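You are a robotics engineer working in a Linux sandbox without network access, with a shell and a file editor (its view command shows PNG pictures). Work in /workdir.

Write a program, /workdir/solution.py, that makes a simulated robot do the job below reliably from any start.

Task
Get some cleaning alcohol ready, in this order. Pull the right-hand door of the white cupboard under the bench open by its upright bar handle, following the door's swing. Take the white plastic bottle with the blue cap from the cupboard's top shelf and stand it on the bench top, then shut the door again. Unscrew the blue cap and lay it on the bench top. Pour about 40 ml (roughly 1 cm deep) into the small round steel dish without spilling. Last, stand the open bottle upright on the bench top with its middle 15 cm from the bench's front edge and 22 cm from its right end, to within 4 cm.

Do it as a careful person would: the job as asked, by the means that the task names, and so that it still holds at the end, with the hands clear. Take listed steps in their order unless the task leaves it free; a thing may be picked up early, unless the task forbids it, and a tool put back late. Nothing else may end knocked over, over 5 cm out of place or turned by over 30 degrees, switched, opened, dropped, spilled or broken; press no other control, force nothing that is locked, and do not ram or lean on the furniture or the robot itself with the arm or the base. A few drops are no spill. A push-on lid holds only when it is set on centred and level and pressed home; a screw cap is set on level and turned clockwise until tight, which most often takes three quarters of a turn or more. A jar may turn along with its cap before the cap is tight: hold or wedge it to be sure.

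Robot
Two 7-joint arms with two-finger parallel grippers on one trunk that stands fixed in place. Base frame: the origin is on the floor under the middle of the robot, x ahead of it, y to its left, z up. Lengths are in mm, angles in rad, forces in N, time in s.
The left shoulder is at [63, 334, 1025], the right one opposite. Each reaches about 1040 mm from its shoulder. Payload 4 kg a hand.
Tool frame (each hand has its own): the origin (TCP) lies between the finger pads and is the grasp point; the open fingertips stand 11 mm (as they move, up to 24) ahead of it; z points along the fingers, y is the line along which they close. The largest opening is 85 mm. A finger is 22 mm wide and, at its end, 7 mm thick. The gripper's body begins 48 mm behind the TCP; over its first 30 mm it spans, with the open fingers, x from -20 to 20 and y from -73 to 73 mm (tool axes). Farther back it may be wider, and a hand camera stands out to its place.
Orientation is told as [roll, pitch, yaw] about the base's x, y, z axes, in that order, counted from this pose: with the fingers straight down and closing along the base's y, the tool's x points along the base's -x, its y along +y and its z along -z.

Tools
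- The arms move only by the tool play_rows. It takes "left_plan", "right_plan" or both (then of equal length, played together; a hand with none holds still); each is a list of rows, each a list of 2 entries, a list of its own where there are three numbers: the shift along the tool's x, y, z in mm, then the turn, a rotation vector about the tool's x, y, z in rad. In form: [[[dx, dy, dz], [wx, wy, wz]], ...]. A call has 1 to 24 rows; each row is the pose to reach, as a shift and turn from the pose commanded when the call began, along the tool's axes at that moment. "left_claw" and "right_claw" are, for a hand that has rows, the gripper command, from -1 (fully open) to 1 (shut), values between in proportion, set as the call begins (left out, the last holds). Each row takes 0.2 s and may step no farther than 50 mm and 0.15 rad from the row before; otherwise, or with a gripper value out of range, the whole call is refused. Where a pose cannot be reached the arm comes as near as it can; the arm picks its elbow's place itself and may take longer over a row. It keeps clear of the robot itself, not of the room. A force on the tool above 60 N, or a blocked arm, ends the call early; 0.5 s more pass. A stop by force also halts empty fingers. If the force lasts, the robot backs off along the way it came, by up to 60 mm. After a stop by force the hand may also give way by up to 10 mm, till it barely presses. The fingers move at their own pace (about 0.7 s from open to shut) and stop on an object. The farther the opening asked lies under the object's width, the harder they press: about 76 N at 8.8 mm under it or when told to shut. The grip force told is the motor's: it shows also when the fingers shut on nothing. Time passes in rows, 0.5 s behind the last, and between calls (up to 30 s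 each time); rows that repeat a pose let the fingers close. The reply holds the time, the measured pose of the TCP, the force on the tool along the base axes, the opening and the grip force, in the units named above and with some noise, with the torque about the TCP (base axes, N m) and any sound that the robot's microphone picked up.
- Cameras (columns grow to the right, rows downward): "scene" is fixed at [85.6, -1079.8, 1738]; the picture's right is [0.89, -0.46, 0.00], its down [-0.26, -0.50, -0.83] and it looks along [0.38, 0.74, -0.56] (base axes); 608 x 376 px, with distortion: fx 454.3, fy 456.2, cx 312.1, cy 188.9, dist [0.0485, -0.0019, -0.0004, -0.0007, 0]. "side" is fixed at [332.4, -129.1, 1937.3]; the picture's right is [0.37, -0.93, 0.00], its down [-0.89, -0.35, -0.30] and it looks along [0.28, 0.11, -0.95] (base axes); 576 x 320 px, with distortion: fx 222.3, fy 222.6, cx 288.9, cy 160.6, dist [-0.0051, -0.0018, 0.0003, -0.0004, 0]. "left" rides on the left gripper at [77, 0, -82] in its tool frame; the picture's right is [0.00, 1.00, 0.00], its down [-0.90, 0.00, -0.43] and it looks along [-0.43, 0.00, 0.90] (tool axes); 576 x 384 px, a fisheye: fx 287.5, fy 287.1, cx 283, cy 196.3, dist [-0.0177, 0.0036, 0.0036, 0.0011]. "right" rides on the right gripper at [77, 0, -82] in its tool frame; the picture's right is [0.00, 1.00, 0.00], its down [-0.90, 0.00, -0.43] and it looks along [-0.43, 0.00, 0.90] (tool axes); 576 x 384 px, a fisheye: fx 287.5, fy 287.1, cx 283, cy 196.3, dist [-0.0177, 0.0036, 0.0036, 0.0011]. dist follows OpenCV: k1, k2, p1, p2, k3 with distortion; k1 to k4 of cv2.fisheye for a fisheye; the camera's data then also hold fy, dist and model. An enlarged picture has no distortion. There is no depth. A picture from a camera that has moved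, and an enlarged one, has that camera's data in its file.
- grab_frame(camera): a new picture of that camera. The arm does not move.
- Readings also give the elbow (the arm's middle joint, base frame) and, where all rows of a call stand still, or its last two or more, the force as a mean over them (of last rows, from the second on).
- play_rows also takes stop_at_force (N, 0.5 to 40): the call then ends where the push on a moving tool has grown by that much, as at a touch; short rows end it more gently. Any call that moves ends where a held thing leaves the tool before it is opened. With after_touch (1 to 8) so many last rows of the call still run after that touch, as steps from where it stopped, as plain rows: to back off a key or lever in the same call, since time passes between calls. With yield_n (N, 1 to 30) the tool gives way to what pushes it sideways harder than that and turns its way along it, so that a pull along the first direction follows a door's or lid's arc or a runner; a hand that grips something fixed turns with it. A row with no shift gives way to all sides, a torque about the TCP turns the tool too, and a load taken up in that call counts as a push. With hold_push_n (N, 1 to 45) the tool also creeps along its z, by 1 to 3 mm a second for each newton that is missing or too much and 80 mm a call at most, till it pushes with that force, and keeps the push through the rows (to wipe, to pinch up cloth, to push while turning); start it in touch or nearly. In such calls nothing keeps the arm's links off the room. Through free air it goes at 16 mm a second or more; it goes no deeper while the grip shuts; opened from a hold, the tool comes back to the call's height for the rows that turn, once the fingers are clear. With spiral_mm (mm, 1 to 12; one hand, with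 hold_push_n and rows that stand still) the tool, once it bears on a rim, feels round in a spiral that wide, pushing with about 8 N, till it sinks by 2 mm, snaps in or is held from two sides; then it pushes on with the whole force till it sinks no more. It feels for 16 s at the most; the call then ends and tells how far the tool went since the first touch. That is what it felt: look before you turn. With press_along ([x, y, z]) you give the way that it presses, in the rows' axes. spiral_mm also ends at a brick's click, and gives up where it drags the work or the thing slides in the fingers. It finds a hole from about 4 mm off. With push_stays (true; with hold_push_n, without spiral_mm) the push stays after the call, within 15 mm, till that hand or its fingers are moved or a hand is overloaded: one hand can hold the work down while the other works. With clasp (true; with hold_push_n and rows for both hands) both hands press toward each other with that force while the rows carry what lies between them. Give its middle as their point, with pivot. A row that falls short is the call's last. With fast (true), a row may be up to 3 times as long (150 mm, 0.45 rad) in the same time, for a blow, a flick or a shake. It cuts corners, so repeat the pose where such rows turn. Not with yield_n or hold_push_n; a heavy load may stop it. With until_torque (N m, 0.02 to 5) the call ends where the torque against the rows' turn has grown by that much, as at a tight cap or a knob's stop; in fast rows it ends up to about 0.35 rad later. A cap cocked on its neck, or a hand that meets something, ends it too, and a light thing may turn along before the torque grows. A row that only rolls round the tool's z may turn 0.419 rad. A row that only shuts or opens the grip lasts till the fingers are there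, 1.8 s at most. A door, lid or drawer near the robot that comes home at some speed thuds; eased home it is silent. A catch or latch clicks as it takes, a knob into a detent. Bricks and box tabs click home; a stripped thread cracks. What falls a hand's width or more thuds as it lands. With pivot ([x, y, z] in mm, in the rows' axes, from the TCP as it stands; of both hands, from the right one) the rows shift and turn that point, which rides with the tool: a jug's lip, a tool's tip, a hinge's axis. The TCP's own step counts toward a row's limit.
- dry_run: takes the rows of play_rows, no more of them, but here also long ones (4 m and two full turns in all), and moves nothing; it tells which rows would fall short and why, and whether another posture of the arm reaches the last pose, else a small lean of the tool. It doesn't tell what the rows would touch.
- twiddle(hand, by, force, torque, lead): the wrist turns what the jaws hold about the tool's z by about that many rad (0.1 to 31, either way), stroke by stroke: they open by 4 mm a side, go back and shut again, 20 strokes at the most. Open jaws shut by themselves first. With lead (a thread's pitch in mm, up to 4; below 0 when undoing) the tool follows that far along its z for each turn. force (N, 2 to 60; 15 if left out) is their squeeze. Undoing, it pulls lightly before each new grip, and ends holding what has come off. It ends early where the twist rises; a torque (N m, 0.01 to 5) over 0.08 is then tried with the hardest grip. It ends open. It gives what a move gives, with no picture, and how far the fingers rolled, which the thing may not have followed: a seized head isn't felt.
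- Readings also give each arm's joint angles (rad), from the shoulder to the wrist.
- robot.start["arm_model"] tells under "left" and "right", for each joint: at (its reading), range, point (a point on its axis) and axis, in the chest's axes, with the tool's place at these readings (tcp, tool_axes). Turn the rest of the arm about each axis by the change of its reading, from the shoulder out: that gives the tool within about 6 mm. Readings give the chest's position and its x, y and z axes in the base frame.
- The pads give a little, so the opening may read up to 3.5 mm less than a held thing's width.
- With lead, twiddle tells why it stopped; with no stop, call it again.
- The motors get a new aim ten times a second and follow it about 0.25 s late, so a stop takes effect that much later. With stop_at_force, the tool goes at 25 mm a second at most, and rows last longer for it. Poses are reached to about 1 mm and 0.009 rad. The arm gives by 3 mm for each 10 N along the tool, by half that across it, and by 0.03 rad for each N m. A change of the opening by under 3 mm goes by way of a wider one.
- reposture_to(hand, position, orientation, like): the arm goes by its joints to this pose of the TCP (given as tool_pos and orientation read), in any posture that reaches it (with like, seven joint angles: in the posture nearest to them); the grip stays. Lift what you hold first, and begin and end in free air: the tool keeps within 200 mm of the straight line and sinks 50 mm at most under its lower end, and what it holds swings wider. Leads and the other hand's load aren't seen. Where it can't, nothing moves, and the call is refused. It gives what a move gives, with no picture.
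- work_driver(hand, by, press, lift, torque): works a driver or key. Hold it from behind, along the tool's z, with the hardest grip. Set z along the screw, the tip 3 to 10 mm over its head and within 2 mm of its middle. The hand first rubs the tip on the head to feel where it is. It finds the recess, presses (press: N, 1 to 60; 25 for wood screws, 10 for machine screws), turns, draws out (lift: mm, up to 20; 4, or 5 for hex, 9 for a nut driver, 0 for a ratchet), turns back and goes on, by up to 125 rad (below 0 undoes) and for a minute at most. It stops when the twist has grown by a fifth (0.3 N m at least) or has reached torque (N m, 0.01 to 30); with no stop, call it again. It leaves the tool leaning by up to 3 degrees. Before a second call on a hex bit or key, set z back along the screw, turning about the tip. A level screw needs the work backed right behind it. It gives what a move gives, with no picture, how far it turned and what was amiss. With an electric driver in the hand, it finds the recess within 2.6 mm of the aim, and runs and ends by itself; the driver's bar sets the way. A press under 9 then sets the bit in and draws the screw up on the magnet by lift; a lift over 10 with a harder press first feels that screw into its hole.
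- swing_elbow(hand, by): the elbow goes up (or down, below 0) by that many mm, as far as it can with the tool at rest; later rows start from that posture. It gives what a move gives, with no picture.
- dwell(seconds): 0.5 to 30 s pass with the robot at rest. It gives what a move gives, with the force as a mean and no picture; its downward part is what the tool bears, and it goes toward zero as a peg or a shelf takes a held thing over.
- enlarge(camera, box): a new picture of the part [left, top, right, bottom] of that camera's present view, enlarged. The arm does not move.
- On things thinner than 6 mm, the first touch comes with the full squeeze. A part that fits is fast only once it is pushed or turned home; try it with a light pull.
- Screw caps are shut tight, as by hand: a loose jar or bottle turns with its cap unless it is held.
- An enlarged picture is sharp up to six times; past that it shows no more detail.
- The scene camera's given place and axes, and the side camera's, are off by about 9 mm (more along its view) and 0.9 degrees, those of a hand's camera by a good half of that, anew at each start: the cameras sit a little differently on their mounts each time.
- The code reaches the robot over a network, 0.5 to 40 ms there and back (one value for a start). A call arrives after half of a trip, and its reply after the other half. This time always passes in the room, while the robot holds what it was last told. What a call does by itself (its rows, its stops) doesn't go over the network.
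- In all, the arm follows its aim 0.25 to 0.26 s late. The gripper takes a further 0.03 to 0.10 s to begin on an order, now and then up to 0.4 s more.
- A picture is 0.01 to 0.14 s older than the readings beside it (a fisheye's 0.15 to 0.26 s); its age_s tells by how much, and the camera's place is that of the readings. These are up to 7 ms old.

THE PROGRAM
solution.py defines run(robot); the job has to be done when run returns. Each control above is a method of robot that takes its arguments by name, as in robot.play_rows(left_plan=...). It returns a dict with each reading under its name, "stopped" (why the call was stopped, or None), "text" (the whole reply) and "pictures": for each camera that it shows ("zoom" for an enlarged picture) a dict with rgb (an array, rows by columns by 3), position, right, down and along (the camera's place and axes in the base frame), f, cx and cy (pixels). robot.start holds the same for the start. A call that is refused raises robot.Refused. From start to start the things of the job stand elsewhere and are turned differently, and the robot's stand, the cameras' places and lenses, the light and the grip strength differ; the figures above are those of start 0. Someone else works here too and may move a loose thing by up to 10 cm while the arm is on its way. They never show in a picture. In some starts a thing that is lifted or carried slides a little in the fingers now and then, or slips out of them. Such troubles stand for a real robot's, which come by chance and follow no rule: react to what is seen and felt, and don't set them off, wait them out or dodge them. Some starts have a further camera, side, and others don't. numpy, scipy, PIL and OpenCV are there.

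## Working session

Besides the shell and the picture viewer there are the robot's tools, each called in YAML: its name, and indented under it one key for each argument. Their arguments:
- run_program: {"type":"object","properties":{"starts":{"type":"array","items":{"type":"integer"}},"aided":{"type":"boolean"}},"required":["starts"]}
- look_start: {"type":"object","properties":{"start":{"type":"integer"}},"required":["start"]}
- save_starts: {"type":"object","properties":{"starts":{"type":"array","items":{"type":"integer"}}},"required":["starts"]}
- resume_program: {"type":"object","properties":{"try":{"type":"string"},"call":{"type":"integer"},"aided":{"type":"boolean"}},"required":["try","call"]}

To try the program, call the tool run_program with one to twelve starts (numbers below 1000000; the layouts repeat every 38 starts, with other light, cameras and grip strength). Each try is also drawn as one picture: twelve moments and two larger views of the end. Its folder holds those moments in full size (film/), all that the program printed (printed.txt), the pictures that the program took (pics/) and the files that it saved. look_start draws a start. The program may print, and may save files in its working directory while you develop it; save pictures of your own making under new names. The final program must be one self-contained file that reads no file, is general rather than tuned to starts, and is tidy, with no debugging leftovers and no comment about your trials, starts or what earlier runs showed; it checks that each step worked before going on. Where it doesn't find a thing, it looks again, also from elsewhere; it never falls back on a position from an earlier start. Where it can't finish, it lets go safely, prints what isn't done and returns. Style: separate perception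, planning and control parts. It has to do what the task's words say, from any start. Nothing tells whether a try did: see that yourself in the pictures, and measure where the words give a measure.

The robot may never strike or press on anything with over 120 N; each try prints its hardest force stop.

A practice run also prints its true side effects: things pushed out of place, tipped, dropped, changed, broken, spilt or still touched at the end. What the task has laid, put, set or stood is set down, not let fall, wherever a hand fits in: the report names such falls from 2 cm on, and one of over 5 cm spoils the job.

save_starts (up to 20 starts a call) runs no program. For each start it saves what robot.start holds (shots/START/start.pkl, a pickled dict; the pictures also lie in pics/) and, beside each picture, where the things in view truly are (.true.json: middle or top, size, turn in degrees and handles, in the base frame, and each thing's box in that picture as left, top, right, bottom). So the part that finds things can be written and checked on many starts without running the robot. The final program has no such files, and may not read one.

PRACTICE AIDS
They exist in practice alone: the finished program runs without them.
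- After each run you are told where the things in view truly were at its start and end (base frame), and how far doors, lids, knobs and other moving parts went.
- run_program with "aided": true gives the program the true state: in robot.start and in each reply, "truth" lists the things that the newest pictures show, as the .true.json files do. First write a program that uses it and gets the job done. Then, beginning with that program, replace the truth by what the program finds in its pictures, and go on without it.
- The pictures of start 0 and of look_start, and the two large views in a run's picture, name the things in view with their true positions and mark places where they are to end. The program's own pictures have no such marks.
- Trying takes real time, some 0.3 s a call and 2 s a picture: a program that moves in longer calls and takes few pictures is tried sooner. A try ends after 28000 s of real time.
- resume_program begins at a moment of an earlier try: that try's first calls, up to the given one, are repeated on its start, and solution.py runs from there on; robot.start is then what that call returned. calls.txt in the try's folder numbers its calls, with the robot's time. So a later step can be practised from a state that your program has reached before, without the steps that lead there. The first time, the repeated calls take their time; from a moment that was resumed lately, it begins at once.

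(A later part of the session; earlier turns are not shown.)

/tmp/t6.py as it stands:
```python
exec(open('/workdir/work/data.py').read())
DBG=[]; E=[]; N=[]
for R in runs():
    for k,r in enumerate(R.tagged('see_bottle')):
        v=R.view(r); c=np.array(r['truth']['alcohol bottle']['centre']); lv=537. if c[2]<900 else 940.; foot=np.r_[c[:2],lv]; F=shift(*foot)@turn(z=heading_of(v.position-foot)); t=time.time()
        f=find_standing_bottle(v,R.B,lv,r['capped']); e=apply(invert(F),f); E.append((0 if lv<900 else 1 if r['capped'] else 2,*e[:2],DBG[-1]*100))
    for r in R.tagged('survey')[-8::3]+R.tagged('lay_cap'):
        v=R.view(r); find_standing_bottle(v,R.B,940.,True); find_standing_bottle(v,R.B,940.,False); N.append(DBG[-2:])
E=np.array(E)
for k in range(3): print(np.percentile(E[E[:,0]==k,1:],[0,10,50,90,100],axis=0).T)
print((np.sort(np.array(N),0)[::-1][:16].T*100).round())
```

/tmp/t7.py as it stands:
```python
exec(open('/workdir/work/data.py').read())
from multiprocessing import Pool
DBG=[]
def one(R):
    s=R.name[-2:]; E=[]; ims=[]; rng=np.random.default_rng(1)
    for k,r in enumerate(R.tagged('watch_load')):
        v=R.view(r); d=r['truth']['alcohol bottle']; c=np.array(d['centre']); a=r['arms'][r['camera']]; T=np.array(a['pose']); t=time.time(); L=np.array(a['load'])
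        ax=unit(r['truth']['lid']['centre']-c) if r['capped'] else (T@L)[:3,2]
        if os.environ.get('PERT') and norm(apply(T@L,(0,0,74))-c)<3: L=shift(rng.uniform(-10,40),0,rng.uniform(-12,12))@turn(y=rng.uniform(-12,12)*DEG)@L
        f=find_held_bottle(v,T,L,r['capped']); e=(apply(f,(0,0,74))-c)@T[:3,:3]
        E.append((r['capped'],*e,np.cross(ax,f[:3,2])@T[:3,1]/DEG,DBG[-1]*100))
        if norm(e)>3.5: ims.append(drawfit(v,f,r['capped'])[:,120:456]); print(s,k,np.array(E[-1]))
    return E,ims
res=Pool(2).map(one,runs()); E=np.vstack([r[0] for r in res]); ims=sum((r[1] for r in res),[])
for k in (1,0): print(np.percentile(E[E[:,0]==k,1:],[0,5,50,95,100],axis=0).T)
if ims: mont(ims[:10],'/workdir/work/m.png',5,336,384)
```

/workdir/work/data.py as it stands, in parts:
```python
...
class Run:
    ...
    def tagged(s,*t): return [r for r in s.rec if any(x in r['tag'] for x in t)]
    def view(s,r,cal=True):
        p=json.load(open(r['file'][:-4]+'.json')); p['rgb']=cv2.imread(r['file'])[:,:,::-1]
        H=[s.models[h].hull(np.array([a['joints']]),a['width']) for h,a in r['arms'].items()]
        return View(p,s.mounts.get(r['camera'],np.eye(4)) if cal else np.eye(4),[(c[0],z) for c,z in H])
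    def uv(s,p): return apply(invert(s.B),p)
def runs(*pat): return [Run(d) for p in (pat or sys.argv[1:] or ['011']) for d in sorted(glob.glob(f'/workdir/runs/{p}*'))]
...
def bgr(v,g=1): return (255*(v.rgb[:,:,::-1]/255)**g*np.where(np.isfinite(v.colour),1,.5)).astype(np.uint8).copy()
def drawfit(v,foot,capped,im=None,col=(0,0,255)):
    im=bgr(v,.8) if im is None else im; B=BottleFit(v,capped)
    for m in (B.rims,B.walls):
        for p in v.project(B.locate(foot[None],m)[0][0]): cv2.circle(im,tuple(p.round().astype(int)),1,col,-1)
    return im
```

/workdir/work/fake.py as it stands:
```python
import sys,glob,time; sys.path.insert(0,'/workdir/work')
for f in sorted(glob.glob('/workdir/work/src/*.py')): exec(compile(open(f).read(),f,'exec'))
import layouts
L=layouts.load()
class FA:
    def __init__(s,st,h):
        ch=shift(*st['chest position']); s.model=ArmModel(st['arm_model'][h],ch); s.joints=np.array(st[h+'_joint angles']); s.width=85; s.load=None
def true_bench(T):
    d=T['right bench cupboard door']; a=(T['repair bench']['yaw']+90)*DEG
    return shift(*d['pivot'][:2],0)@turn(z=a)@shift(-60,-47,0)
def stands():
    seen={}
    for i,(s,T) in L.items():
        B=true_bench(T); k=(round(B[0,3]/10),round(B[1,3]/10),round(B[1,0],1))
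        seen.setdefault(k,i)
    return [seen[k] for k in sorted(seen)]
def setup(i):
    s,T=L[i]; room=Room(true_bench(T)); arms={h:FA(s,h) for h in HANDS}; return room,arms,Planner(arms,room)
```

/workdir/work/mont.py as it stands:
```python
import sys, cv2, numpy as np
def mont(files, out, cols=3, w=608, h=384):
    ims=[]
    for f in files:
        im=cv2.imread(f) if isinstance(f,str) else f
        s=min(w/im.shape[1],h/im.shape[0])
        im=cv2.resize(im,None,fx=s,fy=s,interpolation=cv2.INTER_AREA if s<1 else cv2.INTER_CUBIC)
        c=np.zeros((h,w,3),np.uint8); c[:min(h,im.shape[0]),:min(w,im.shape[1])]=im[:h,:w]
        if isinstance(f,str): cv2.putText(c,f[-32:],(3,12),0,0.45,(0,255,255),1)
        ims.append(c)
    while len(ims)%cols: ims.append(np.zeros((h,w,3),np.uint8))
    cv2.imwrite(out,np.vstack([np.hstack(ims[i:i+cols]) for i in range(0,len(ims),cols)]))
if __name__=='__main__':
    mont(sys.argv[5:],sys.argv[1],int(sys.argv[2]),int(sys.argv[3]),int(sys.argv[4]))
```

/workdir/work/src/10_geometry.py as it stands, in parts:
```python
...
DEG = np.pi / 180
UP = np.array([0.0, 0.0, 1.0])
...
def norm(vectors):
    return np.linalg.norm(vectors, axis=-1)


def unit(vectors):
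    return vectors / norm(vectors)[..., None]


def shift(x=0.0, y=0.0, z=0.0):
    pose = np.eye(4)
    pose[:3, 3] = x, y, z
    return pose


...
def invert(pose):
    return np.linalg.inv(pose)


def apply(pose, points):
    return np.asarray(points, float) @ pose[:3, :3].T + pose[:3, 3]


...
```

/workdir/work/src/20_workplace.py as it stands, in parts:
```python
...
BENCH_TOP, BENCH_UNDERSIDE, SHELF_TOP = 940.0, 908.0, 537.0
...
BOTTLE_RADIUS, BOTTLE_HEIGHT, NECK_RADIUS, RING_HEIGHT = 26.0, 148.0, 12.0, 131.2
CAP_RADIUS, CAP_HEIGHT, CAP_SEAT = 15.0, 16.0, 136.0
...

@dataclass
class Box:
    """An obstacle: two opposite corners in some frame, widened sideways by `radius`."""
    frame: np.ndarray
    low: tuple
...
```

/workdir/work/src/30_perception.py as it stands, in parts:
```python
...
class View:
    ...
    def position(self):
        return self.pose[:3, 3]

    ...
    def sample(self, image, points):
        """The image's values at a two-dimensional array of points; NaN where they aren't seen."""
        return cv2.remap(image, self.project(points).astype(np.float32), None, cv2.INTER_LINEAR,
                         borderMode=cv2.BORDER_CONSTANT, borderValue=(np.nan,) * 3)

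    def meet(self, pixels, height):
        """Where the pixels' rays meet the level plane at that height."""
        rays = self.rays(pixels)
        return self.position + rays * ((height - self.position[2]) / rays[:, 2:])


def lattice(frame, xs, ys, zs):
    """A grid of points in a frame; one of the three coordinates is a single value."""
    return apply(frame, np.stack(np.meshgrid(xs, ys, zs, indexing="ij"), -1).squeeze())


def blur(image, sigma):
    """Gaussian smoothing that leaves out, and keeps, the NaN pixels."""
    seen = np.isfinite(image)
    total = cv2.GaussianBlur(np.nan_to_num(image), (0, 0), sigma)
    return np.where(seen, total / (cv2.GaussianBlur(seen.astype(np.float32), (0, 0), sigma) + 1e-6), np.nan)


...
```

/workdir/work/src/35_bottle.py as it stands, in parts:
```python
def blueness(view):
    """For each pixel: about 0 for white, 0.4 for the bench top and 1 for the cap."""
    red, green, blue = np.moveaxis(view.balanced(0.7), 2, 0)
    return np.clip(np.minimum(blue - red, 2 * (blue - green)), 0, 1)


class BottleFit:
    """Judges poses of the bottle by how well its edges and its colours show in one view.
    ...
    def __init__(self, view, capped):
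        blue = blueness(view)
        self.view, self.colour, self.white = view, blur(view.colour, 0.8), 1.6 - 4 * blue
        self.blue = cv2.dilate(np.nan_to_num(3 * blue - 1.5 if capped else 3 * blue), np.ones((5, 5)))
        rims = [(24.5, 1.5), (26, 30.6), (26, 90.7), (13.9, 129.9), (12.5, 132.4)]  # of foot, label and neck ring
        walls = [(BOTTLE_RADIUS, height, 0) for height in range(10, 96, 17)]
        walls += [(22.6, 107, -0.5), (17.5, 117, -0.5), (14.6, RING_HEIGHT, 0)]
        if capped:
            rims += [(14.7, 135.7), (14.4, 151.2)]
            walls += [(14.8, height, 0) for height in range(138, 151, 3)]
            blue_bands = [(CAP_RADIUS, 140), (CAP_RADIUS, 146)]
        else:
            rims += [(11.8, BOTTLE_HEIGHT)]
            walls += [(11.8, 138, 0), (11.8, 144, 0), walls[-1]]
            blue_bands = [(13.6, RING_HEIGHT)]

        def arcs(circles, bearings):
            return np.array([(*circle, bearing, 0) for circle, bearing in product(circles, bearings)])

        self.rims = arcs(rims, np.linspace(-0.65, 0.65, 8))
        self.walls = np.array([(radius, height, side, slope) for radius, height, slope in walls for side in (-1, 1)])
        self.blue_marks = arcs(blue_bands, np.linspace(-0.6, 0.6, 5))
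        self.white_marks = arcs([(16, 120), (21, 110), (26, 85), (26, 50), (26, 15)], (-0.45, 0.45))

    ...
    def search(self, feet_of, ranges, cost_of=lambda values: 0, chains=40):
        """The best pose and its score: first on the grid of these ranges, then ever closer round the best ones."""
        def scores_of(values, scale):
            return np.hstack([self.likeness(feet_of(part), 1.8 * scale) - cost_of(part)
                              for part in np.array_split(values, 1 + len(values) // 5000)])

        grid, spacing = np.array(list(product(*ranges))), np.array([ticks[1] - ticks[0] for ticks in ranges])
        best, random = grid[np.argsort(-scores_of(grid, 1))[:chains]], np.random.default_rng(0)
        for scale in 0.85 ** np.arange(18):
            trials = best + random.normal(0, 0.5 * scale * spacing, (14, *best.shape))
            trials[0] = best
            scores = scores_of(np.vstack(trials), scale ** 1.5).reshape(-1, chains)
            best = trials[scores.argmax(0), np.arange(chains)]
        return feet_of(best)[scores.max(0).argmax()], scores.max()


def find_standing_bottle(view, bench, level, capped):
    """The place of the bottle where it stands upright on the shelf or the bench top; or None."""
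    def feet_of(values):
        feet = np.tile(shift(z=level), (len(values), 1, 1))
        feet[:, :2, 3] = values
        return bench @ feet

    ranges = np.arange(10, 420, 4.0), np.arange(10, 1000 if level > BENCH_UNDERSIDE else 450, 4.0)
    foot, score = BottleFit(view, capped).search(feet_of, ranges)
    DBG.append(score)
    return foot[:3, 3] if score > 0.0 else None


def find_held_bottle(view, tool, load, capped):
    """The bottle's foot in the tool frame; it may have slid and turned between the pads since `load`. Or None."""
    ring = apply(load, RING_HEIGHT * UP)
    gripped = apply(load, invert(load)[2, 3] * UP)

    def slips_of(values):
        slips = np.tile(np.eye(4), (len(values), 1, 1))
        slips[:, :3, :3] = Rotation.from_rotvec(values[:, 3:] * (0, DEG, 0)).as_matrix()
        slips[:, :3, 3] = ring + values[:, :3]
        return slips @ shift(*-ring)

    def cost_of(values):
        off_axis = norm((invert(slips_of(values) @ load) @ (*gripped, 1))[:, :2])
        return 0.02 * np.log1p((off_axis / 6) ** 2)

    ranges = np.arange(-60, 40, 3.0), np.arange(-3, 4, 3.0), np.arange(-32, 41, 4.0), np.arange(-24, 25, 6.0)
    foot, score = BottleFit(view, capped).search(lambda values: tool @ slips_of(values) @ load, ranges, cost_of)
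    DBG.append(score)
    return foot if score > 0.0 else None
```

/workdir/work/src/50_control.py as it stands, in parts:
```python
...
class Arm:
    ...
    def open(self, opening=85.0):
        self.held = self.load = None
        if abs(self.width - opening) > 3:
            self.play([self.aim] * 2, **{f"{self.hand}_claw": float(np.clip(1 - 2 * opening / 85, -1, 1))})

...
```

```bash
cd /workdir && python3 - <<'EOF'
f='/workdir/work/src/35_bottle.py'; s=open(f).read()
s=s.replace('''        self.blue = cv2.dilate(np.nan_to_num(3 * blue - 1.5 if capped else 3 * blue), np.ones((5, 5)))
''','''        blue = np.nan_to_num(blue)
        around = 0.5 if capped else cv2.medianBlur((255 * blue).astype(np.uint8), 41) / np.float32(255)
        self.blue = cv2.dilate(3.5 * (blue - around), np.ones((5, 5)))
''')
open(f,'w').write(s)
EOF
PERT=1 python3 /tmp/t7.py 2>&1| tail -34
```

```text
39 3 [ 1.   0.5  1.5  3.3  1.8 46.4]
39 4 [ 1.   0.4  1.3  3.5  2.  45.5]
39 5 [ 1.   1.3 -0.   3.8  2.1 48.8]
39 7 [  0.  -15.9   3.    1.5  26.1  38. ]
39 8 [ 0.   1.8  1.2  3.5  2.  38.5]
39 9 [ 0.   4.9  1.   8.1  7.5 37.3]
39 12 [ 0.   9.3  1.1  4.6 12.5 38.6]
39 15 [ 0.   9.3  1.2  4.2 12.4 39. ]
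39 17 [ 0.   6.9  1.1  5.2  9.2 37.7]
39 18 [ 0.   3.9  1.7  0.7  4.1 37.3]
39 19 [ 0.  -1.1  2.2 -6.7 -5.7 35.8]
39 20 [ 0.   4.5  1.1  9.6 10.5 32.7]
40 8 [ 0.   4.   0.9  8.5  9.2 38.5]
40 11 [ 0.   4.9  0.8  7.6  9.5 36.9]
40 16 [ 0.   1.9  0.   4.7  5.1 36.1]
40 18 [ 0.  -0.8  0.2 -9.2 -5.7 34.5]
40 19 [ 0.   2.9  0.4  4.   5.2 35.1]
48 4 [ 1.   0.7  1.3  4.3  2.8 44.8]
48 8 [ 0.   5.4  2.   7.7 10.8 37.4]
48 10 [ 0.  -1.7  0.8 -8.1 -6.1 39.6]
48 11 [ 0.   2.9  1.3  7.6  6.9 39.5]
48 19 [ 0.   3.6  0.9  9.2  8.9 37.9]
48 21 [ 0.   2.9  0.7  7.   6.9 35.8]
75 11 [ 0.   1.7  0.4 -5.   1.9 41.2]
[[-3.6 -1.  -0.1  0.8  1.3]
 [-0.4 -0.2  0.9  2.1  2.6]
 [-3.1 -1.7 -0.4  3.3  4.6]
 [-4.8 -1.1 -0.3  1.5  2.8]
 [33.7 41.7 48.8 54.8 56.9]]
[[-21.3  -1.3   0.    4.    9.3]
 [ -0.8  -0.1   0.7   1.7   5.5]
 [-12.2  -3.9  -0.7   7.2  16.5]
 [-10.   -0.9   0.    9.2  26.1]
 [ 28.9  34.1  39.   43.2  46.3]]
```

View /workdir/work/m.png

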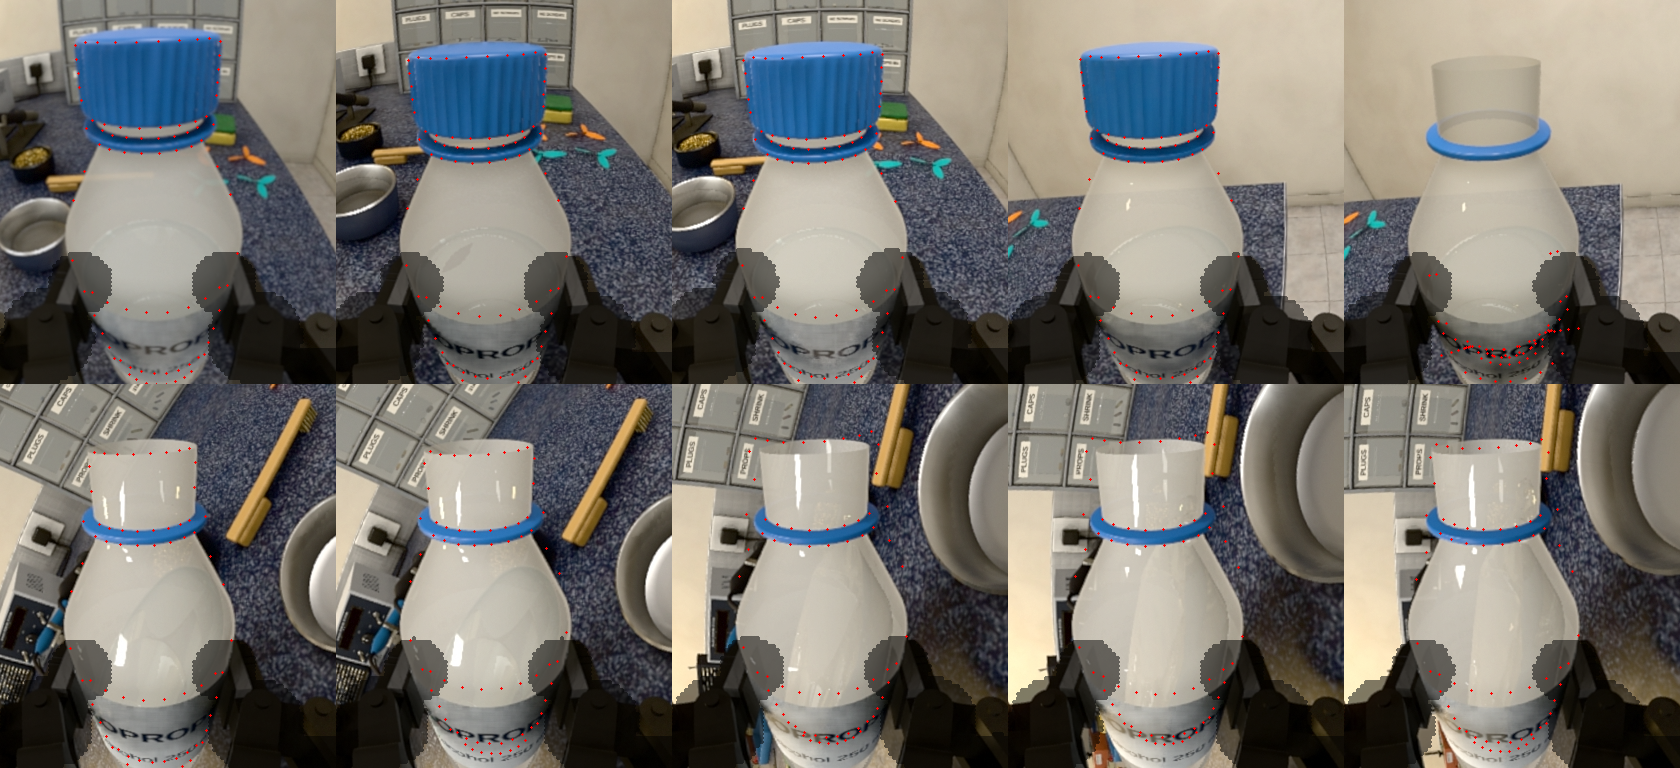

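```bash
cd /workdir && sed -i 's/for m in (B.rims,B.walls):/for m in (B.RIMS,B.WALLS,marks([B.RING],np.linspace(-1.5,1.5,20)),*([B.CAP_WALLS,B.CAP_RIM] if capped else [])):/' work/data.py; time PERT=1 python3 /tmp/t7.py 2>&1| tail -24
```

```text
46 2 [ 1.   1.9  2.9 -2.2  0.1 49.7]
48 7 [ 0.   0.1  1.4 -5.1 -3.2 35.3]
48 9 [ 0.  -1.6  1.8 -5.5 -5.1 44.4]
42 2 [ 1.   2.1  0.9  4.3  4.  35.8]
42 6 [ 1.  -0.4  0.8 -3.4 -3.9 39.1]
[[-1.1 -0.8 -0.1  0.7  2.1]
 [-0.4 -0.1  0.9  2.2  2.9]
 [-3.4 -2.1 -0.8  0.5  4.3]
 [-3.9 -1.  -0.5  0.2  4. ]
 [35.8 44.1 57.1 64.  66.8]]
[[-1.6 -1.  -0.2  0.8  1.6]
 [-0.3  0.   0.8  1.8  2.1]
 [-5.5 -2.4 -0.9  0.6  1.6]
 [-5.1 -1.2 -0.4  0.4  0.9]
 [35.3 41.5 49.1 55.3 57.4]]
real	0m53.454s
user	1m31.462s
sys	0m13.456s
```

View /workdir/work/m.png

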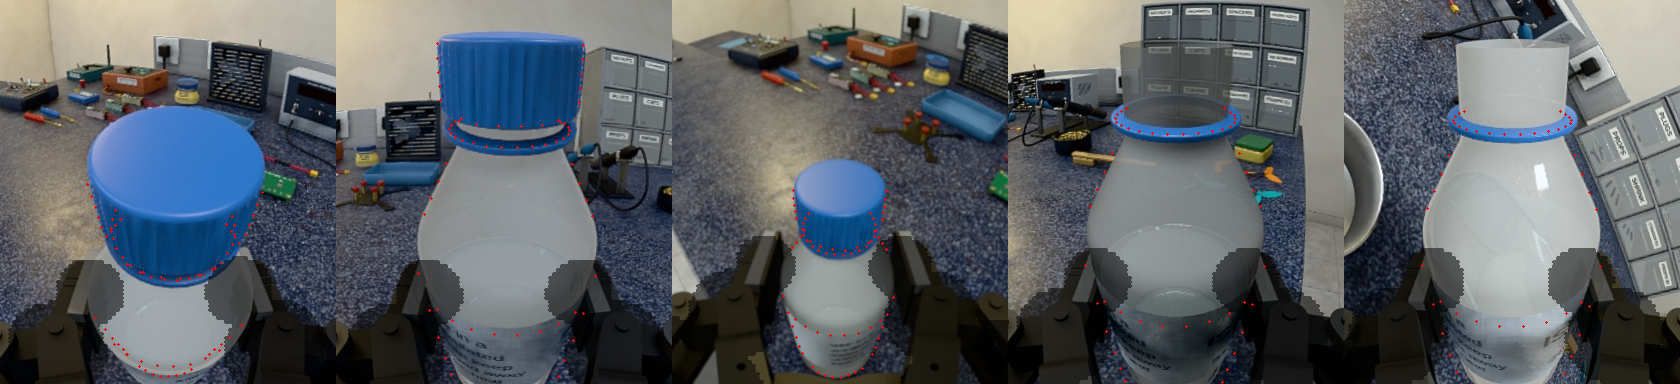

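```bash
cd /workdir && for p in "[.6,.45,.25,.3,.01]" "[.6,.4,.2,.4,.02]"; do echo $p; PAR=$p PERT=1 python3 /tmp/t7.py 2>&1| grep -v "^ \[ *-\?0\.[0-9] " | tail -14; done; python3 /tmp/t6.py; grep -h SLID runs/011*/printed.txt | cut -c1-120 | head -30
```

```text
[.6,.45,.25,.3,.01]
40 12 [ 0.  -0.   0.4 -9.1 -5.  36. ]
46 2 [ 1.   1.9  2.8 -2.1  0.1 49.1]
48 8 [ 0.   1.3  2.1  4.2  4.  35.7]
48 9 [ 0.  -1.2  1.9 -2.9 -3.  40.2]
42 2 [ 1.   2.1  0.9  4.2  3.9 35.7]
42 6 [ 1.  -0.5  0.8 -3.5 -4.  35. ]
[[-1.  -0.7 -0.   0.7  2.1]
 [-3.5 -2.1 -0.8  0.3  4.2]
 [-4.  -0.9 -0.5  0.5  3.9]
 [35.  41.5 55.9 65.  67.2]]
[[-1.2 -1.  -0.1  1.1  1.7]
 [-9.1 -2.5 -1.1  0.3  4.2]
 [-5.  -1.  -0.2  0.5  4. ]
 [33.3 38.4 47.  54.7 56. ]]
[.6,.4,.2,.4,.02]
46 2 [ 1.   2.3  2.8 -2.3  0.3 46.4]
48 8 [ 0.   0.   1.5  6.6  3.1 34.9]
48 9 [ 0.  -1.8  1.7 -5.4 -5.3 41.2]
48 10 [ 0.  -1.2  1.1 -3.6 -2.8 41.8]
42 2 [ 1.   2.3  0.9  4.   3.9 33.2]
42 6 [ 1.  -0.6  0.8 -3.5 -4.2 35.9]
[[-1.  -0.8 -0.1  0.6  2.3]
 [-3.5 -2.2 -0.8  0.4  4. ]
 [-4.2 -1.  -0.5  0.1  3.9]
 [33.2 41.5 53.4 61.7 64.6]]
[[-1.8 -1.1 -0.2  0.7  1.5]
 [-9.1 -2.7 -1.1  0.7  6.6]
 [-5.3 -1.6 -0.4  0.4  3.1]
 [32.8 37.2 45.3 52.5 54.5]]
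[[-2.4 -2.  -1.  -0.2  0. ]
 [-0.5  0.2  0.6  1.6  2. ]
 [49.7 52.8 60.3 65.2 66.4]]
[[-1.4 -0.7  0.2  0.9  1.3]
 [-0.6 -0.3  0.8  1.5  2. ]
 [49.1 53.7 59.5 63.6 64.6]]
[[-1.4 -1.1  0.1  1.2  1.4]
 [-0.3  0.2  0.8  1.4  2.1]
 [40.6 51.9 56.3 58.6 60.6]]
[[29. 28. 26. 26. 26. 25. 25. 24. 23. 23. 22. 22. 21. 21. 21. 20.]
 [40. 40. 34. 33. 32. 30. 27. 27. 27. 27. 27. 26. 26. 26. 26. 26.]]
SLID [ 3.7  0.4 -0.2] tilt -0.1 axis [ 97.8  -0.2 -20.6] [ 97.8   0.  -20.8]
SLID [-2.3  0.  -1.5] tilt 0.7 axis [ 98.5   0.  -17.4] [ 98.5   0.  -17.4]
SLID [-17.2  -0.1   1.7] tilt 9.8 axis [ 93.1   0.2 -36.5] [ 97.8   0.  -20.8]
SLID [-42.2  -0.6  20.7] tilt 4.7 axis [ 96.4   2.  -26.5] [ 94.    0.  -34.2]
SLID [-4.8 -0.1  0.6] tilt 3.0 axis [ 92.5   0.  -38. ] [ 94.   -0.  -34.2]
```

```bash
cd /workdir && grep -a -B1 -E "dq(0\.[3-9]|1\.)" runs/011*/printed.txt | sed -E "s/ F\[[^]]*\] T\[[^]]*\]//; s/runs.011_start//; s/.printed.txt//; s/ \[[0-9]+\] / /" | cut -c1-170 | head -30; grep -a -c REFUSED runs/011*/printed.txt | tr '\n' ' '; grep -a -h REFUSED runs/011*/printed.txt | cut -c1-200| sort | uniq -c | head -5; n=$(grep -a -n twiddle runs/011_start42/printed.txt | head -1 | cut -d: -f1); sed -n "$((n-3)),$((n+12))p" runs/011_start42/printed.txt | sed -E 's/ q\[[^]]*\]//' | cut -c1-260; cat work/state.py work/why.py
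```

```text
40-   #88 t=164.5 reposture_to R [409.9, -521.1, 1271.1] w34.6/0.1 q[1.16, 0.04, 1.71, 1.19, 0.0, 1.64, 0.03] dq0.07 
40:   #89 t=166.6 reposture_to R [249.6, -619.8, 1280.4] w34.6/0.1 q[1.03, 0.0, 2.07, 1.11, 0.0, 1.86, -0.0] dq0.31 
--
40-   #200 t=370.5 reposture_to R [566.8, -100.6, 1494.3] w85.2/0.0 q[-1.91, -1.03, -0.77, 0.61, -0.48, 1.38, -0.95] dq0.03 
40:   #201 t=372.8 reposture_to R [531.7, 158.1, 1074.5] w85.2/0.1 q[-1.51, -1.47, -1.36, 0.91, -0.32, 1.22, -1.28] dq0.53 
40-DQ
40:   #202 t=373.7 reposture_to R [540.1, 170.1, 1019.6] w85.2/0.0 q[-1.52, -1.54, -1.39, 0.91, -0.35, 1.18, -1.32] dq0.54 
--
41-   #37 t=62.1 reposture_to R [335.8, -516.1, 1313.4] w85.1/0.1 q[-0.08, -0.1, 0.3, 1.14, 0.22, 1.79, -0.23] dq0.01 
41:   #38 t=64.3 reposture_to R [249.9, -620.2, 1280.0] w85.1/0.1 q[-0.36, 0.01, 0.65, 1.1, 0.0, 1.86, -0.04] dq0.33 
--
42-   #193 t=339.8 reposture_to R [515.2, 87.0, 1528.1] w85.5/0.1 q[-1.78, -1.34, -0.47, 0.8, -0.6, 0.97, -0.35] dq0.01 
42:   #194 t=343.0 reposture_to R [632.9, 240.3, 1020.0] w85.5/0.1 q[-1.58, -1.55, -1.4, 1.06, -0.65, 0.6, -0.99] dq0.49 
--
48-   #200 t=358.5 reposture_to L [435.5, 385.6, 1269.3] w34.6/0.0 q[-0.52, -0.11, -0.16, 1.35, -0.24, 1.48, -0.11] dq0.03 
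48:   #201 t=360.8 reposture_to L [249.1, 620.5, 1280.0] w34.6/0.0 q[-0.8, 0.02, 0.2, 1.09, 0.0, 1.85, -0.05] dq0.38 
--
62-   #109 t=195.0 reposture_to R [281.2, -429.8, 1841.6] w85.2/0.0 q[-2.35, -0.7, -0.85, 1.01, 1.39, 0.71, -1.96] dq0.01 
62:   #110 t=197.1 reposture_to R [370.7, -402.4, 1842.5] w85.2/0.1 q[-2.3, -0.62, -1.17, 1.01, 1.87, 0.84, -2.13] dq0.35 
62-DQ
62:   #111 t=198.2 reposture_to R [466.7, -395.9, 1822.8] w85.2/0.1 q[-2.4, -0.68, -1.24, 1.0, 1.97, 0.73, -2.26] dq0.35 
--
64-   #200 t=361.5 reposture_to L [471.5, 448.3, 1324.4] w85.5/0.1 q[1.08, 0.5, 1.99, 1.06, -0.3, 1.64, -0.24] dq0.03 
64:   #201 t=364.0 reposture_to L [608.0, 158.7, 1288.3] w85.5/0.2 q[1.37, 0.91, 1.9, 1.03, -0.36, 1.32, -0.59] dq0.32 
64-DQ
64:   #202 t=365.8 reposture_to L [589.3, -175.4, 1131.0] w85.5/0.0 q[1.64, 1.34, 1.77, 1.0, -0.39, 0.98, -0.89] dq0.63 
--
64-   #203 t=369.4 reposture_to L [574.3, -253.1, 1062.8] w85.5/0.0 q[1.57, 1.52, 2.15, 0.94, -1.13, 1.15, -0.65] dq0.08 
64:   #204 t=372.4 reposture_to L [584.3, -290.1, 1019.8] w85.5/0.0 q[1.65, 1.49, 1.63, 0.95, -0.34, 0.74, -1.24] dq1.07 
--
runs/011_start39/printed.txt:0 runs/011_start40/printed.txt:1 runs/011_start41/printed.txt:0 runs/011_start42/printed.txt:1 runs/011_start44/printed.txt:1 runs/011_start45/printed.txt:0 runs/011_start46/printed.txt:0 runs/011_start48/printed.txt:0 runs/011_start62/printed.txt:3 runs/011_start64/printed.txt:0 runs/011_start65/printed.txt:1 runs/011_start75/printed.txt:1       8    #REFUSED reposture_to it found no way there; nothing moved
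   #216 t=368.4 [633] play_rows L [666.0, 246.3, 1108.5] F[0.5, 0.6, 0.0] T[-0.02, -0.02, 0.01] w55.4/0.0 
   #217 t=369.9 [636] play_rows {'left_claw': 0.46} L [666.8, 246.1, 1108.8] F[-0.1, -0.5, 0.3] T[-0.01, -0.04, 0.02] w29.3/52.4 
   #218 t=370.9 [637] dwell {'seconds': 0.5}  left_mean force: [0.49, 0.1, 0.73] | right_mean force: [-0.7, 0.21, -2.4]
   #219 t=407.3 [701] twiddle {'by': -12, 'force': 40, 'lead': -3} L [664.1, 247.0, 1119.1] F[0.4, 0.3, -0.5] T[0.02, -0.02, -0.02] w29.8/67.7 fingers rolled: -7.697 | strokes: 4 | stopped: it has come off its thread and is still held
   #220 t=409.9 [706] play_rows L [651.4, 248.8, 1162.5] F[-0.5, -0.4, 0.2] T[-0.01, 0.0, -0.02] w29.3/68.0 
BEGIN lay the cap down 541 ('left', np.float64(1.0))
   #221 t=412.2 [710] reposture_to L [685.4, 208.0, 1167.7] F[0.9, -0.4, 0.8] T[0.0, 0.0, 0.06] w29.3/68.0 dq0.03 
   #222 t=414.3 [713] reposture_to L [714.7, 164.5, 1174.0] F[-0.2, 0.0, 0.4] T[0.03, 0.0, 0.01] w29.3/67.7 dq0.05 
   #223 t=416.4 [717] reposture_to L [740.4, 119.3, 1182.8] F[-0.1, -0.4, -0.1] T[0.02, -0.04, -0.03] w29.3/67.7 dq0.07 
   #224 t=418.4 [720] reposture_to L [694.1, 95.5, 1035.0] F[-0.2, 0.7, 0.3] T[0.01, -0.01, -0.01] w0.1/52.6 dq0.01 
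FAILURE the cap has left the left hand
Trying again: the cap has left the left hand.
ecent call last):
  File "solution.py", line 1354, in run
    try: _run(robot)
         ~~~~^^^^^^^
__name__='x'
exec(open('/workdir/work/fake.py').read()); exec(open('/workdir/work/why.py').read()); import json
np.set_printoptions(suppress=True,precision=2,linewidth=200)
def state(run,call,places={}):
    D=json.load(open(f'/workdir/runs/{run}/records.json')); r=[x for x in D['rec'] if x['call']<=call][-1]
    room=Room(); B=room.bench=np.array(D['bench']); room.door=r['door']; room.bare=lattice(B,np.arange(60,231,10.),np.arange(70,800,10.),940).reshape(-1,3)
    room.places={k:apply(B,(*v,940)[:3]) for k,v in places.items()}
    arms={h:ArmState(ArmModel(D['model'][h],shift(0,0,1024.8)),np.array(a['joints']),np.array(a['pose']),a['width'],a['load'] and np.array(a['load'])) for h,a in r['arms'].items()}
    return Planner(arms,room)
import collections
BODY=2
def parts(P,hand,q,stop):
    m,s=P.arms[hand].model,P.arms[other(hand)]; c,r=m.hull(q[None],stop.opening,stop.load); c=c[0]; out={}
    for n,b in P.room.obstacles(stop.door)+[('stand%d'%i,b) for i,b in enumerate(P.STAND)]:
        d=b.distance(c)-r
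        if n in stop.ignore: d=d[:11+BODY]
        out[f'{n}/{d.argmin()}']=min(d.min()/20,out.get(f'{n}/{d.argmin()}',9))
    o,z=s.model.hull(s.joints[None],s.width,s.load); a=distance_matrix(c,o[0])-z-10-r[:,None]
    if 'other hand' in stop.ignore: a[11:,11:]=999
    out['other/%d-%d'%np.unravel_index(a.argmin(),a.shape)]=a.min()/20
    for arm,f in((m,6),(s.model,0)):
        d=(Box(shift(*arm.shoulder),(0,0,-300),(0,0,0)).distance(c)-75-r)[f:]; out[f'base{f}/{d.argmin()+f}']=d.min()/20
    j=np.minimum(q-m.low,m.high-q); out[f'joint{j.argmin()+1}']=(j.min()-.04)/.3
    return out
def why(P,st,q=None,before=None,first=False):
    q=st.start if q is None else q; m=P.arms[st.hand].model; before=st.poses[0] if before is None else before; best=(9,'',0)
    for k,stop in enumerate(st.stops):
        for p in between(before,stop.pose,35,.15):
            Q,ok,ag=m.solve(q[None],p[None],3); q=Q[0]; o=parts(P,st.hand,q,stop); o['agility']=(ag[0]-.04)/.1; o['reach']=1 if ok[0] else -1
            n=min(o,key=o.get)
            if o[n]<best[0]: best=(round(float(o[n]),2),n,k)
            if first and best[0]<-1: return best
        before=stop.pose
    return best
def whys(P,S,tries=24,n=6):
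    for h in HANDS:
        own=[s for s in S if s.hand==h]
        if not own: continue
        Q,I=P.postures(h,np.array([s.poses[0] for s in own]),tries)
        m=P.arms[h].model; k=np.flatnonzero((m.joint_room(Q)>-.1)&(P.clearance(h,Q,replace(own[0].stops[0],load=None))>-20))[:300]
        R=sorted([(*why(P,own[I[j]],Q[j],first=True),int(I[j])) for j in k],reverse=True); print(' ',h,len(Q),R[:n])
```

```bash
cd /workdir && ls runs | tr '\n' ' '; ls runs/011_start40; for d in runs/*; do echo "$d $(grep -a -h -E "AT bottle|alcohol bottle" $d/printed.txt | head -2 | cut -c1-110 | tr '\n' ' ')"; done | cut -c1-200; python3 - <<'EOF'
exec(open('/workdir/work/data.py').read())
for R in runs():
    D=[r['truth']['steel dish']['centre'] for r in R.rec if 'steel dish' in r['truth']]; print(R.name[-2:],np.ptp(D,axis=0).max(),end='; ')
EOF
```

```text
003_start38 004_start0 005_start0 005_start2 005_start6 005_start8 006_start0 006_start12 006_start5 007_start5 008_start5 009_start5 010_start12 011_start39 011_start40 011_start41 011_start42 011_start44 011_start45 011_start46 011_start48 011_start62 011_start64 011_start65 011_start75 calls.txt
film
film.png
pics
printed.txt
records.json
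solution.py
summary.txt
runs/003_start38 {'name': 'alcohol bottle', 'centre': [805.0, -177.0, 611.0], 'size': [52.0, 52.0, 148.0], 'yaw': -83.0, 'tilt' 
runs/004_start0 
runs/005_start0 alcohol bottle [155. 243. 611.] [52.0, 52.0, 148.0] -83.0 [537.0, 685.0] 
runs/005_start2 
runs/005_start6 
runs/005_start8 
runs/006_start0 {'name': 'alcohol bottle', 'centre': [805.0, -177.0, 611.0], 'size': [52.0, 52.0, 148.0], 'yaw': -83.0, 'tilt' {'name': 'alcohol bottle', 'centre': [713.0, -189.0, 697.0], 'size': [52.
runs/006_start12 {'name': 'alcohol bottle', 'centre': [809.0, -115.0, 611.0], 'size': [52.0, 52.0, 148.0], 'yaw': 90.0, 'tilt': {'name': 'alcohol bottle', 'centre': [611.0, -141.0, 697.0], 'size': [52
runs/006_start5 
runs/007_start5 
runs/008_start5 
runs/009_start5 
runs/010_start12 {'name': 'alcohol bottle', 'centre': [614.0, -105.0, 1025.0], 'size': [52.0, 52.0, 148.0], 'yaw': 124.0, 'tilt {'name': 'alcohol bottle', 'centre': [614.0, -105.0, 1025.0], 'size': [5
runs/011_start39 AT bottle [160, 221, 537] AT bottle [59, 190, 940] 
runs/011_start40 AT bottle [295, 250, 537] AT bottle [110, 360, 940] 
runs/011_start41 AT bottle [233, 226, 537] AT bottle [61, 670, 940] 
runs/011_start42 AT bottle [144, 261, 537] AT bottle [60, 660, 940] 
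runs/011_start44 AT bottle [184, 248, 537] AT bottle [62, 171, 940] 
runs/011_start45 AT bottle [180, 258, 537] AT bottle [61, 609, 940] 
runs/011_start46 AT bottle [248, 239, 537] AT bottle [60, 719, 940] 
runs/011_start48 AT bottle [295, 248, 537] AT bottle [61, 70, 940] 
runs/011_start62 AT bottle [305, 236, 537] AT bottle [70, 431, 940] 
runs/011_start64 AT bottle [208, 265, 537] AT bottle [61, 130, 940] 
runs/011_start65 AT bottle [279, 201, 537] AT bottle [60, 500, 940] 
runs/011_start75 AT bottle [214, 238, 537] AT bottle [61, 120, 940] 
39 0.0; 40 0.0; 41 0.0; 42 0.0; 44 0.0; 45 0.0; 46 0.0; 48 0.0; 62 0.0; 64 0.0; 65 0.0; 75 0.0; 
```

```bash
cd /workdir && grep -a -h -i -E "click|thud|sound" runs/011_start4[01]/printed.txt | sed -E 's/ q\[[^]]*\]//' | cut -c1-220; python3 - <<'EOF'
import re
def sub(f,*pairs):
    f='/workdir/work/src/'+f; s=open(f).read()
    for a,b in pairs:
        assert s.count(a)==1,(f,a,s.count(a)); s=s.replace(a,b)
    open(f,'w').write(s)
open('/workdir/work/sub.py','w').write('''def sub(f,*pairs):
    f='/workdir/work/'+(f if '/' in f else 'src/'+f); s=open(f).read()
    for a,b in pairs:
        assert s.count(a)==1,(f,a,s.count(a)); s=s.replace(a,b)
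    open(f,'w').write(s)
''')
f='/workdir/work/src/35_bottle.py'; s=open(f).read()
s=s.replace('PAR[0]','0.6').replace('PAR[1]','0.5').replace('PAR[2]','0.15').replace('PAR[3]','0.35')
s=s[:s.index('def find_standing_bottle')]+'''def find_standing_bottle(view, bench, level, capped):
    """The place of the bottle where it stands upright on the shelf or the bench top; or None."""
    def feet_of(values):
        feet = np.tile(shift(z=level), (len(values), 1, 1))
        feet[:, :2, 3] = values
        return bench @ feet

    ranges = np.arange(10, 420, 4.0), np.arange(10, 1000 if level > BENCH_UNDERSIDE else 450, 4.0)
    place, score = BottleFit(view, capped).search(feet_of, ranges)
    return apply(bench, (*place, level)) if score > 0.34 else None


def find_held_bottle(view, tool, load, capped):
    """The bottle's foot in the tool frame, where it may have slid and turned between the pads since `load`; or None."""
    ring, gripped = apply(load, [RING_HEIGHT * UP, grasp_height(load) * UP])

    def loads_of(values):
        slips = np.tile(np.eye(4), (len(values), 1, 1))
        slips[:, :3, :3] = Rotation.from_rotvec(values[:, 3:] * (0, DEG, 0)).as_matrix()
        slips[:, :3, 3] = ring + values[:, :3]
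        return slips @ shift(*-ring) @ load

    def cost_of(values):
        off_axis = norm((invert(loads_of(values)) @ (*gripped, 1))[:, :2])
        return 0.01 * np.log1p((off_axis / 6) ** 2)

    ranges = np.arange(-60, 40, 3.0), np.arange(-3, 4, 3.0), np.arange(-32, 41, 4.0), np.arange(-24, 25, 6.0)
    slip, score = BottleFit(view, capped).search(lambda values: tool @ loads_of(values), ranges, cost_of)
    slip[1] = 0  # the fingers keep the bottle midway between them, whatever the picture says
    if score < 0.25:
        return None
    return loads_of(slip[None])[0] if norm(slip[:3]) > 3 else load


def shows_cap(view, foot):
    """Whether the bottle in that pose has the cap on its neck."""
    neck = lattice(foot, np.arange(-6, 7, 3), np.arange(-6, 7, 3), BOTTLE_HEIGHT - 5)
    return np.nan_to_num(view.sample(blueness(view), neck)).mean() > 0.65


def find_cap(view, bench, near):
    """The cap's place on the bench top, as a strongly blue spot of its size not far from `near`; or None."""
    cell, reach = 2.0, 18
    points = lattice(bench, np.arange(-40, 400, cell), np.arange(-40, 1200, cell), BENCH_TOP + CAP_HEIGHT / 2)
    blue = np.nan_to_num(view.sample(blueness(view), points), nan=0.45)
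    radius = np.hypot(*np.ogrid[-reach:reach + 1, -reach:reach + 1]) * cell
    spot, around = radius <= CAP_RADIUS + 1, np.abs(radius - 2 * CAP_RADIUS) < 4
    score = cv2.filter2D(blue, -1, spot / spot.sum() - around / around.sum()) - norm((points - near)[..., :2]) / 2500
    return points[np.unravel_index(score.argmax(), score.shape)] - CAP_HEIGHT / 2 * UP if score.max() > 0.22 else None


'''
s=s.replace('''        """The best pose and its score: first on the grid of these ranges, then ever closer round the best ones."""''','''        """The values of the best pose, and its score: sought on a grid, then ever closer round its best points."""''')
s=s.replace("return feet_of(best)[scores.max(0).argmax()], scores.max()","return best[scores.max(0).argmax()], scores.max()")
open(f,'w').write(s)
sub('20_workplace.py',('''

@dataclass
class Box:''','''

def grasp_height(load):
    """How far above its foot the bottle is held; a load is the pose of that foot in the tool frame."""
    return invert(load)[2, 3]


@dataclass
class Box:'''))
sub('30_perception.py',('''

    def meet(self, pixels, height):
        """Where the pixels' rays meet the level plane at that height."""
        rays = self.rays(pixels)
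        return self.position + rays * ((height - self.position[2]) / rays[:, 2:])''',''))
EOF
grep -n "\.meet(" work/src/*.py
cat > /tmp/t7.py <<'EOF'
exec(open('/workdir/work/data.py').read())
from multiprocessing import Pool
_s=BottleFit.search; DBG=[]
def se(*a,**k): r=_s(*a,**k); DBG.append((r[0].copy(),r[1])); return r
BottleFit.search=se
def one(R):
    s=R.name[-2:]; E=[]
    for k,r in enumerate(R.tagged('watch_load')):
        if 10<k<20 and k%4: continue
        v=R.view(r); d=r['truth']['alcohol bottle']; c=np.array(d['centre']); a=r['arms'][r['camera']]; T=np.array(a['pose']); L=np.array(a['load'])
        ax=unit(r['truth']['lid']['centre']-c) if r['capped'] else (T@L)[:3,2]
        f=T@find_held_bottle(v,T,L,r['capped']); e=(apply(f,(0,0,74))-c)@T[:3,:3]
        E.append((r['capped'],*e,np.cross(ax,f[:3,2])@T[:3,1]/DEG,DBG[-1][1]*100,*DBG[-1][0][[0,2,3]]))
        if norm(e)>3.5 or shows_cap(v,f)!=r['capped']: print(s,k,np.array(E[-1]),shows_cap(v,f))
        if k==5 and r['capped']: l=find_held_bottle(v,T,L,False); print(s,'open model on capped',DBG[-1][0],round(float(DBG[-1][1]),2),l is not None and shows_cap(v,T@l))
    for r in R.tagged('lay_cap'):
        c=np.array(r['truth']['lid']['centre']); f=find_cap(R.view(r),R.B,c+(60,40,0)); print(s,'cap',None if f is None else (f-c)[:2],[None if (g:=find_cap(R.view(q),R.B,c)) is None else R.uv(g)[:2].round().tolist() for q in R.tagged('survey')[-8::2]])
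    return E
E=np.vstack(Pool(2).map(one,runs()))
for k in (1,0): print(np.percentile(E[E[:,0]==k,1:],[0,5,50,95,100],axis=0).T)
EOF
python3 /tmp/t7.py
```

```text
   #189 t=350.1 [539] play_rows {'left_claw': 0.18} L [518.3, 77.2, 783.7] F[0.1, -0.6, 0.0] T[-0.03, -0.03, 0.02] w34.8/0.0 heard: click
TEXT heard: click
   #175 t=312.6 [539] play_rows L [618.7, -72.0, 783.4] F[1.6, -1.5, 0.2] T[0.01, 0.18, -0.21] w11.7/43.9 heard: click
TEXT heard: click
39 open model on capped [-1.4  0.6  0.2 -0.8] 0.52 True
39 cap [-1. -1.] [None, [274.0, 278.0], [-40.0, 382.0], None]
40 open model on capped [-0.4  1.1 -0.4 -0. ] 0.54 True
40 cap [0. 0.] [[398.0, 836.0], None, [20.0, 532.0], None]
46 open model on capped [ 0.2  2.4  1.4 -0.8] 0.48 True
46 cap [ 0. -1.] [[398.0, 834.0], None, [398.0, 838.0], [286.0, 360.0]]
48 open model on capped [-0.   0.9 -0.4 -0.7] 0.51 True
48 cap [-1. -1.] [None, [398.0, 148.0], [-40.0, 370.0], [288.0, 360.0]]
65 open model on capped [-0.5  2.  -1.4 -0.6] 0.5 True
65 cap [-1.  0.] [[398.0, 834.0], None, [398.0, 838.0], None]
75 open model on capped [-1.   0.7  1.2 -0.9] 0.54 True
75 cap [0.3 0.4] [[54.0, 404.0], [310.0, 384.0], [398.0, 842.0], [336.0, 394.0]]
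[[ -1.1  -0.9   0.1   1.8   2.1]
 [ -0.6  -0.4   0.    0.5   0.7]
 [ -2.2  -1.5   0.    1.4   4.3]
 [ -0.7  -0.5  -0.    0.4   4. ]
 [ 35.8  44.6  57.5  65.5  67.4]
 [-38.9  -1.7  -0.2   0.9   3.4]
 [ -6.7  -2.2  -0.2   1.7  22.9]
 [ -4.6  -1.1  -0.4   0.2  13.4]]
[[-1.1 -0.7  0.3  1.6  2. ]
 [-0.7 -0.5  0.   0.5  0.6]
 [-1.8 -1.1  0.2  1.3  1.5]
 [-0.3  0.   0.   0.   0. ]
 [35.4 42.2 49.8 55.6 57.6]
 [-2.7 -1.9 -0.4  0.6  1.2]
 [-2.7 -2.1 -0.6  0.6  1.5]
 [-3.4 -1.1 -0.4  0.2  0.4]]
```

```bash
cd /workdir && cat > /tmp/t8.py <<'EOF'
exec(open('/workdir/work/data.py').read())
def sc(view, bench, near,lo):
    cell, reach = 2.0, 18
    points = lattice(bench, np.arange(-40, 400, cell), np.arange(-40, 1200, cell), BENCH_TOP + CAP_HEIGHT / 2)
    blue = np.nan_to_num(view.sample(np.clip((blueness(view)-lo)/.3,0,1), points), nan=0.5)
    radius = np.hypot(*np.ogrid[-reach:reach + 1, -reach:reach + 1]) * cell
    spot, around = radius <= CAP_RADIUS + 1, np.abs(radius - 2 * CAP_RADIUS) < 4
    score = cv2.filter2D(blue, -1, spot / spot.sum() - 2*around / around.sum())[20:-20,20:-20]
    return round(score.max()*100)
ims=[]
for lo in(.45,.55):
  P=[];N=[]
  for R in runs():
    for r in R.tagged('lay_cap'): P.append(sc(R.view(r),R.B,0,lo)); ims.append(bgr(R.view(r))[100:300,190:390])
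    N+=[sc(R.view(r),R.B,0,lo) for r in R.tagged('survey')[-8:]]
  print(P,sorted(N)[::-1][:20])
mont(ims[:11],'/workdir/work/m.png',11,150,150)
EOF
python3 /tmp/t8.py
```

```text
[99, 69, 95, 97, 89, 78, 74, 72, 73, 81, 73] [69, 65, 65, 65, 63, 63, 60, 58, 58, 57, 57, 57, 57, 57, 54, 54, 54, 53, 52, 52]
[100, 91, 75, 99, 97, 56, 92, 47, 90, 94, 91] [72, 69, 67, 67, 59, 58, 56, 54, 52, 52, 51, 51, 51, 51, 50, 49, 49, 47, 47, 46]
```

View /workdir/work/m.png

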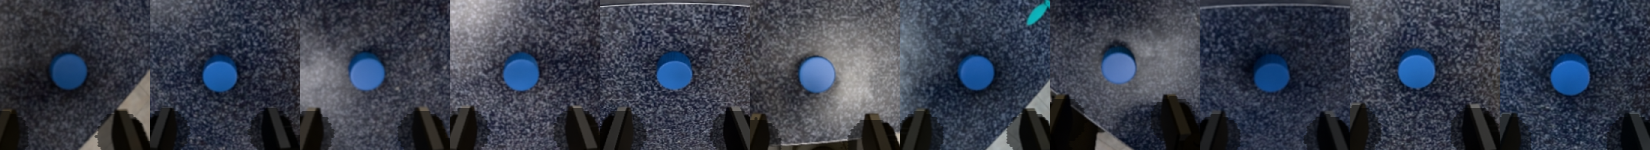

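```bash
cd /workdir && cat > /tmp/t8.py <<'EOF'
exec(open('/workdir/work/data.py').read())
def sc(view, bench, R0):
    cell = 2.0
    points = lattice(bench, np.arange(-30, 380, cell), np.arange(-30, 1200, cell), BENCH_TOP + CAP_HEIGHT / 2)
    colour = blur(view.sample(view.colour, points), 1.5)
    def ringed(radius): return np.array([np.roll(colour, np.round(radius/cell*np.array([np.cos(a),np.sin(a)])).astype(int),(0,1)) for a in np.arange(0,360,30)*DEG])
    red, green, blue = np.moveaxis(np.nan_to_num(ringed(9)-ringed(R0)), -1, 0)
    score=np.sort(np.minimum(blue-red,3*(blue-green)),0)[2:7].mean(0)
    return round(score.max()*100),points[np.unravel_index(score.argmax(), score.shape)]
for lo in(23,):
  P=[];N=[]
  for R in runs():
    for r in R.tagged('lay_cap'): s,p=sc(R.view(r),R.B,lo); P.append((s,*(p-r['truth']['lid']['centre'])[:2].round().tolist()))
    for r in R.tagged('see_bottle')[-1:]:
        if not r['capped'] and 'lid' in r['truth']: s,p=sc(R.view(r),R.B,lo); print('oblique',s,(p-r['truth']['lid']['centre'])[:2],norm(p-R.view(r).position).round())
    for r in R.tagged('survey')[-8:]: s,p=sc(R.view(r),R.B,lo); N.append((s,*R.uv(p)[:2].round().tolist()))
  print(P,sorted(N)[::-1][:12])
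EOF
python3 /tmp/t8.py
```

```text
oblique 81 [  3. -15.] 330.0
oblique 128 [  6.8 -10.1] 300.0
oblique 30 [ 214. -251.] 299.0
oblique 29 [159.  47.] 388.0
oblique 39 [ 286. -483.] 406.0
oblique 38 [225. -42.] 334.0
oblique 37 [301.6 -54.8] 356.0
[(95, 1.0, -3.0), (69, 2.0, 0.0), (72, 3.0, 1.0), (90, 1.0, -2.0), (117, 256.0, 375.0), (61, 0.0, 1.0), (79, 1.0, -3.0), (60, 2.0, 5.0), (67, -5.0, -2.0), (123, 255.0, 394.0), (72, 0.0, -2.0)] [(82, 320.0, 1138.0), (75, 322.0, 1144.0), (74, 324.0, 1144.0), (74, 320.0, 1140.0), (64, 324.0, 1146.0), (62, 324.0, 1154.0), (60, 334.0, 1188.0), (54, 284.0, 268.0), (53, 322.0, 1142.0), (53, 140.0, 458.0), (52, 282.0, 278.0), (52, 78.0, 336.0)]
```

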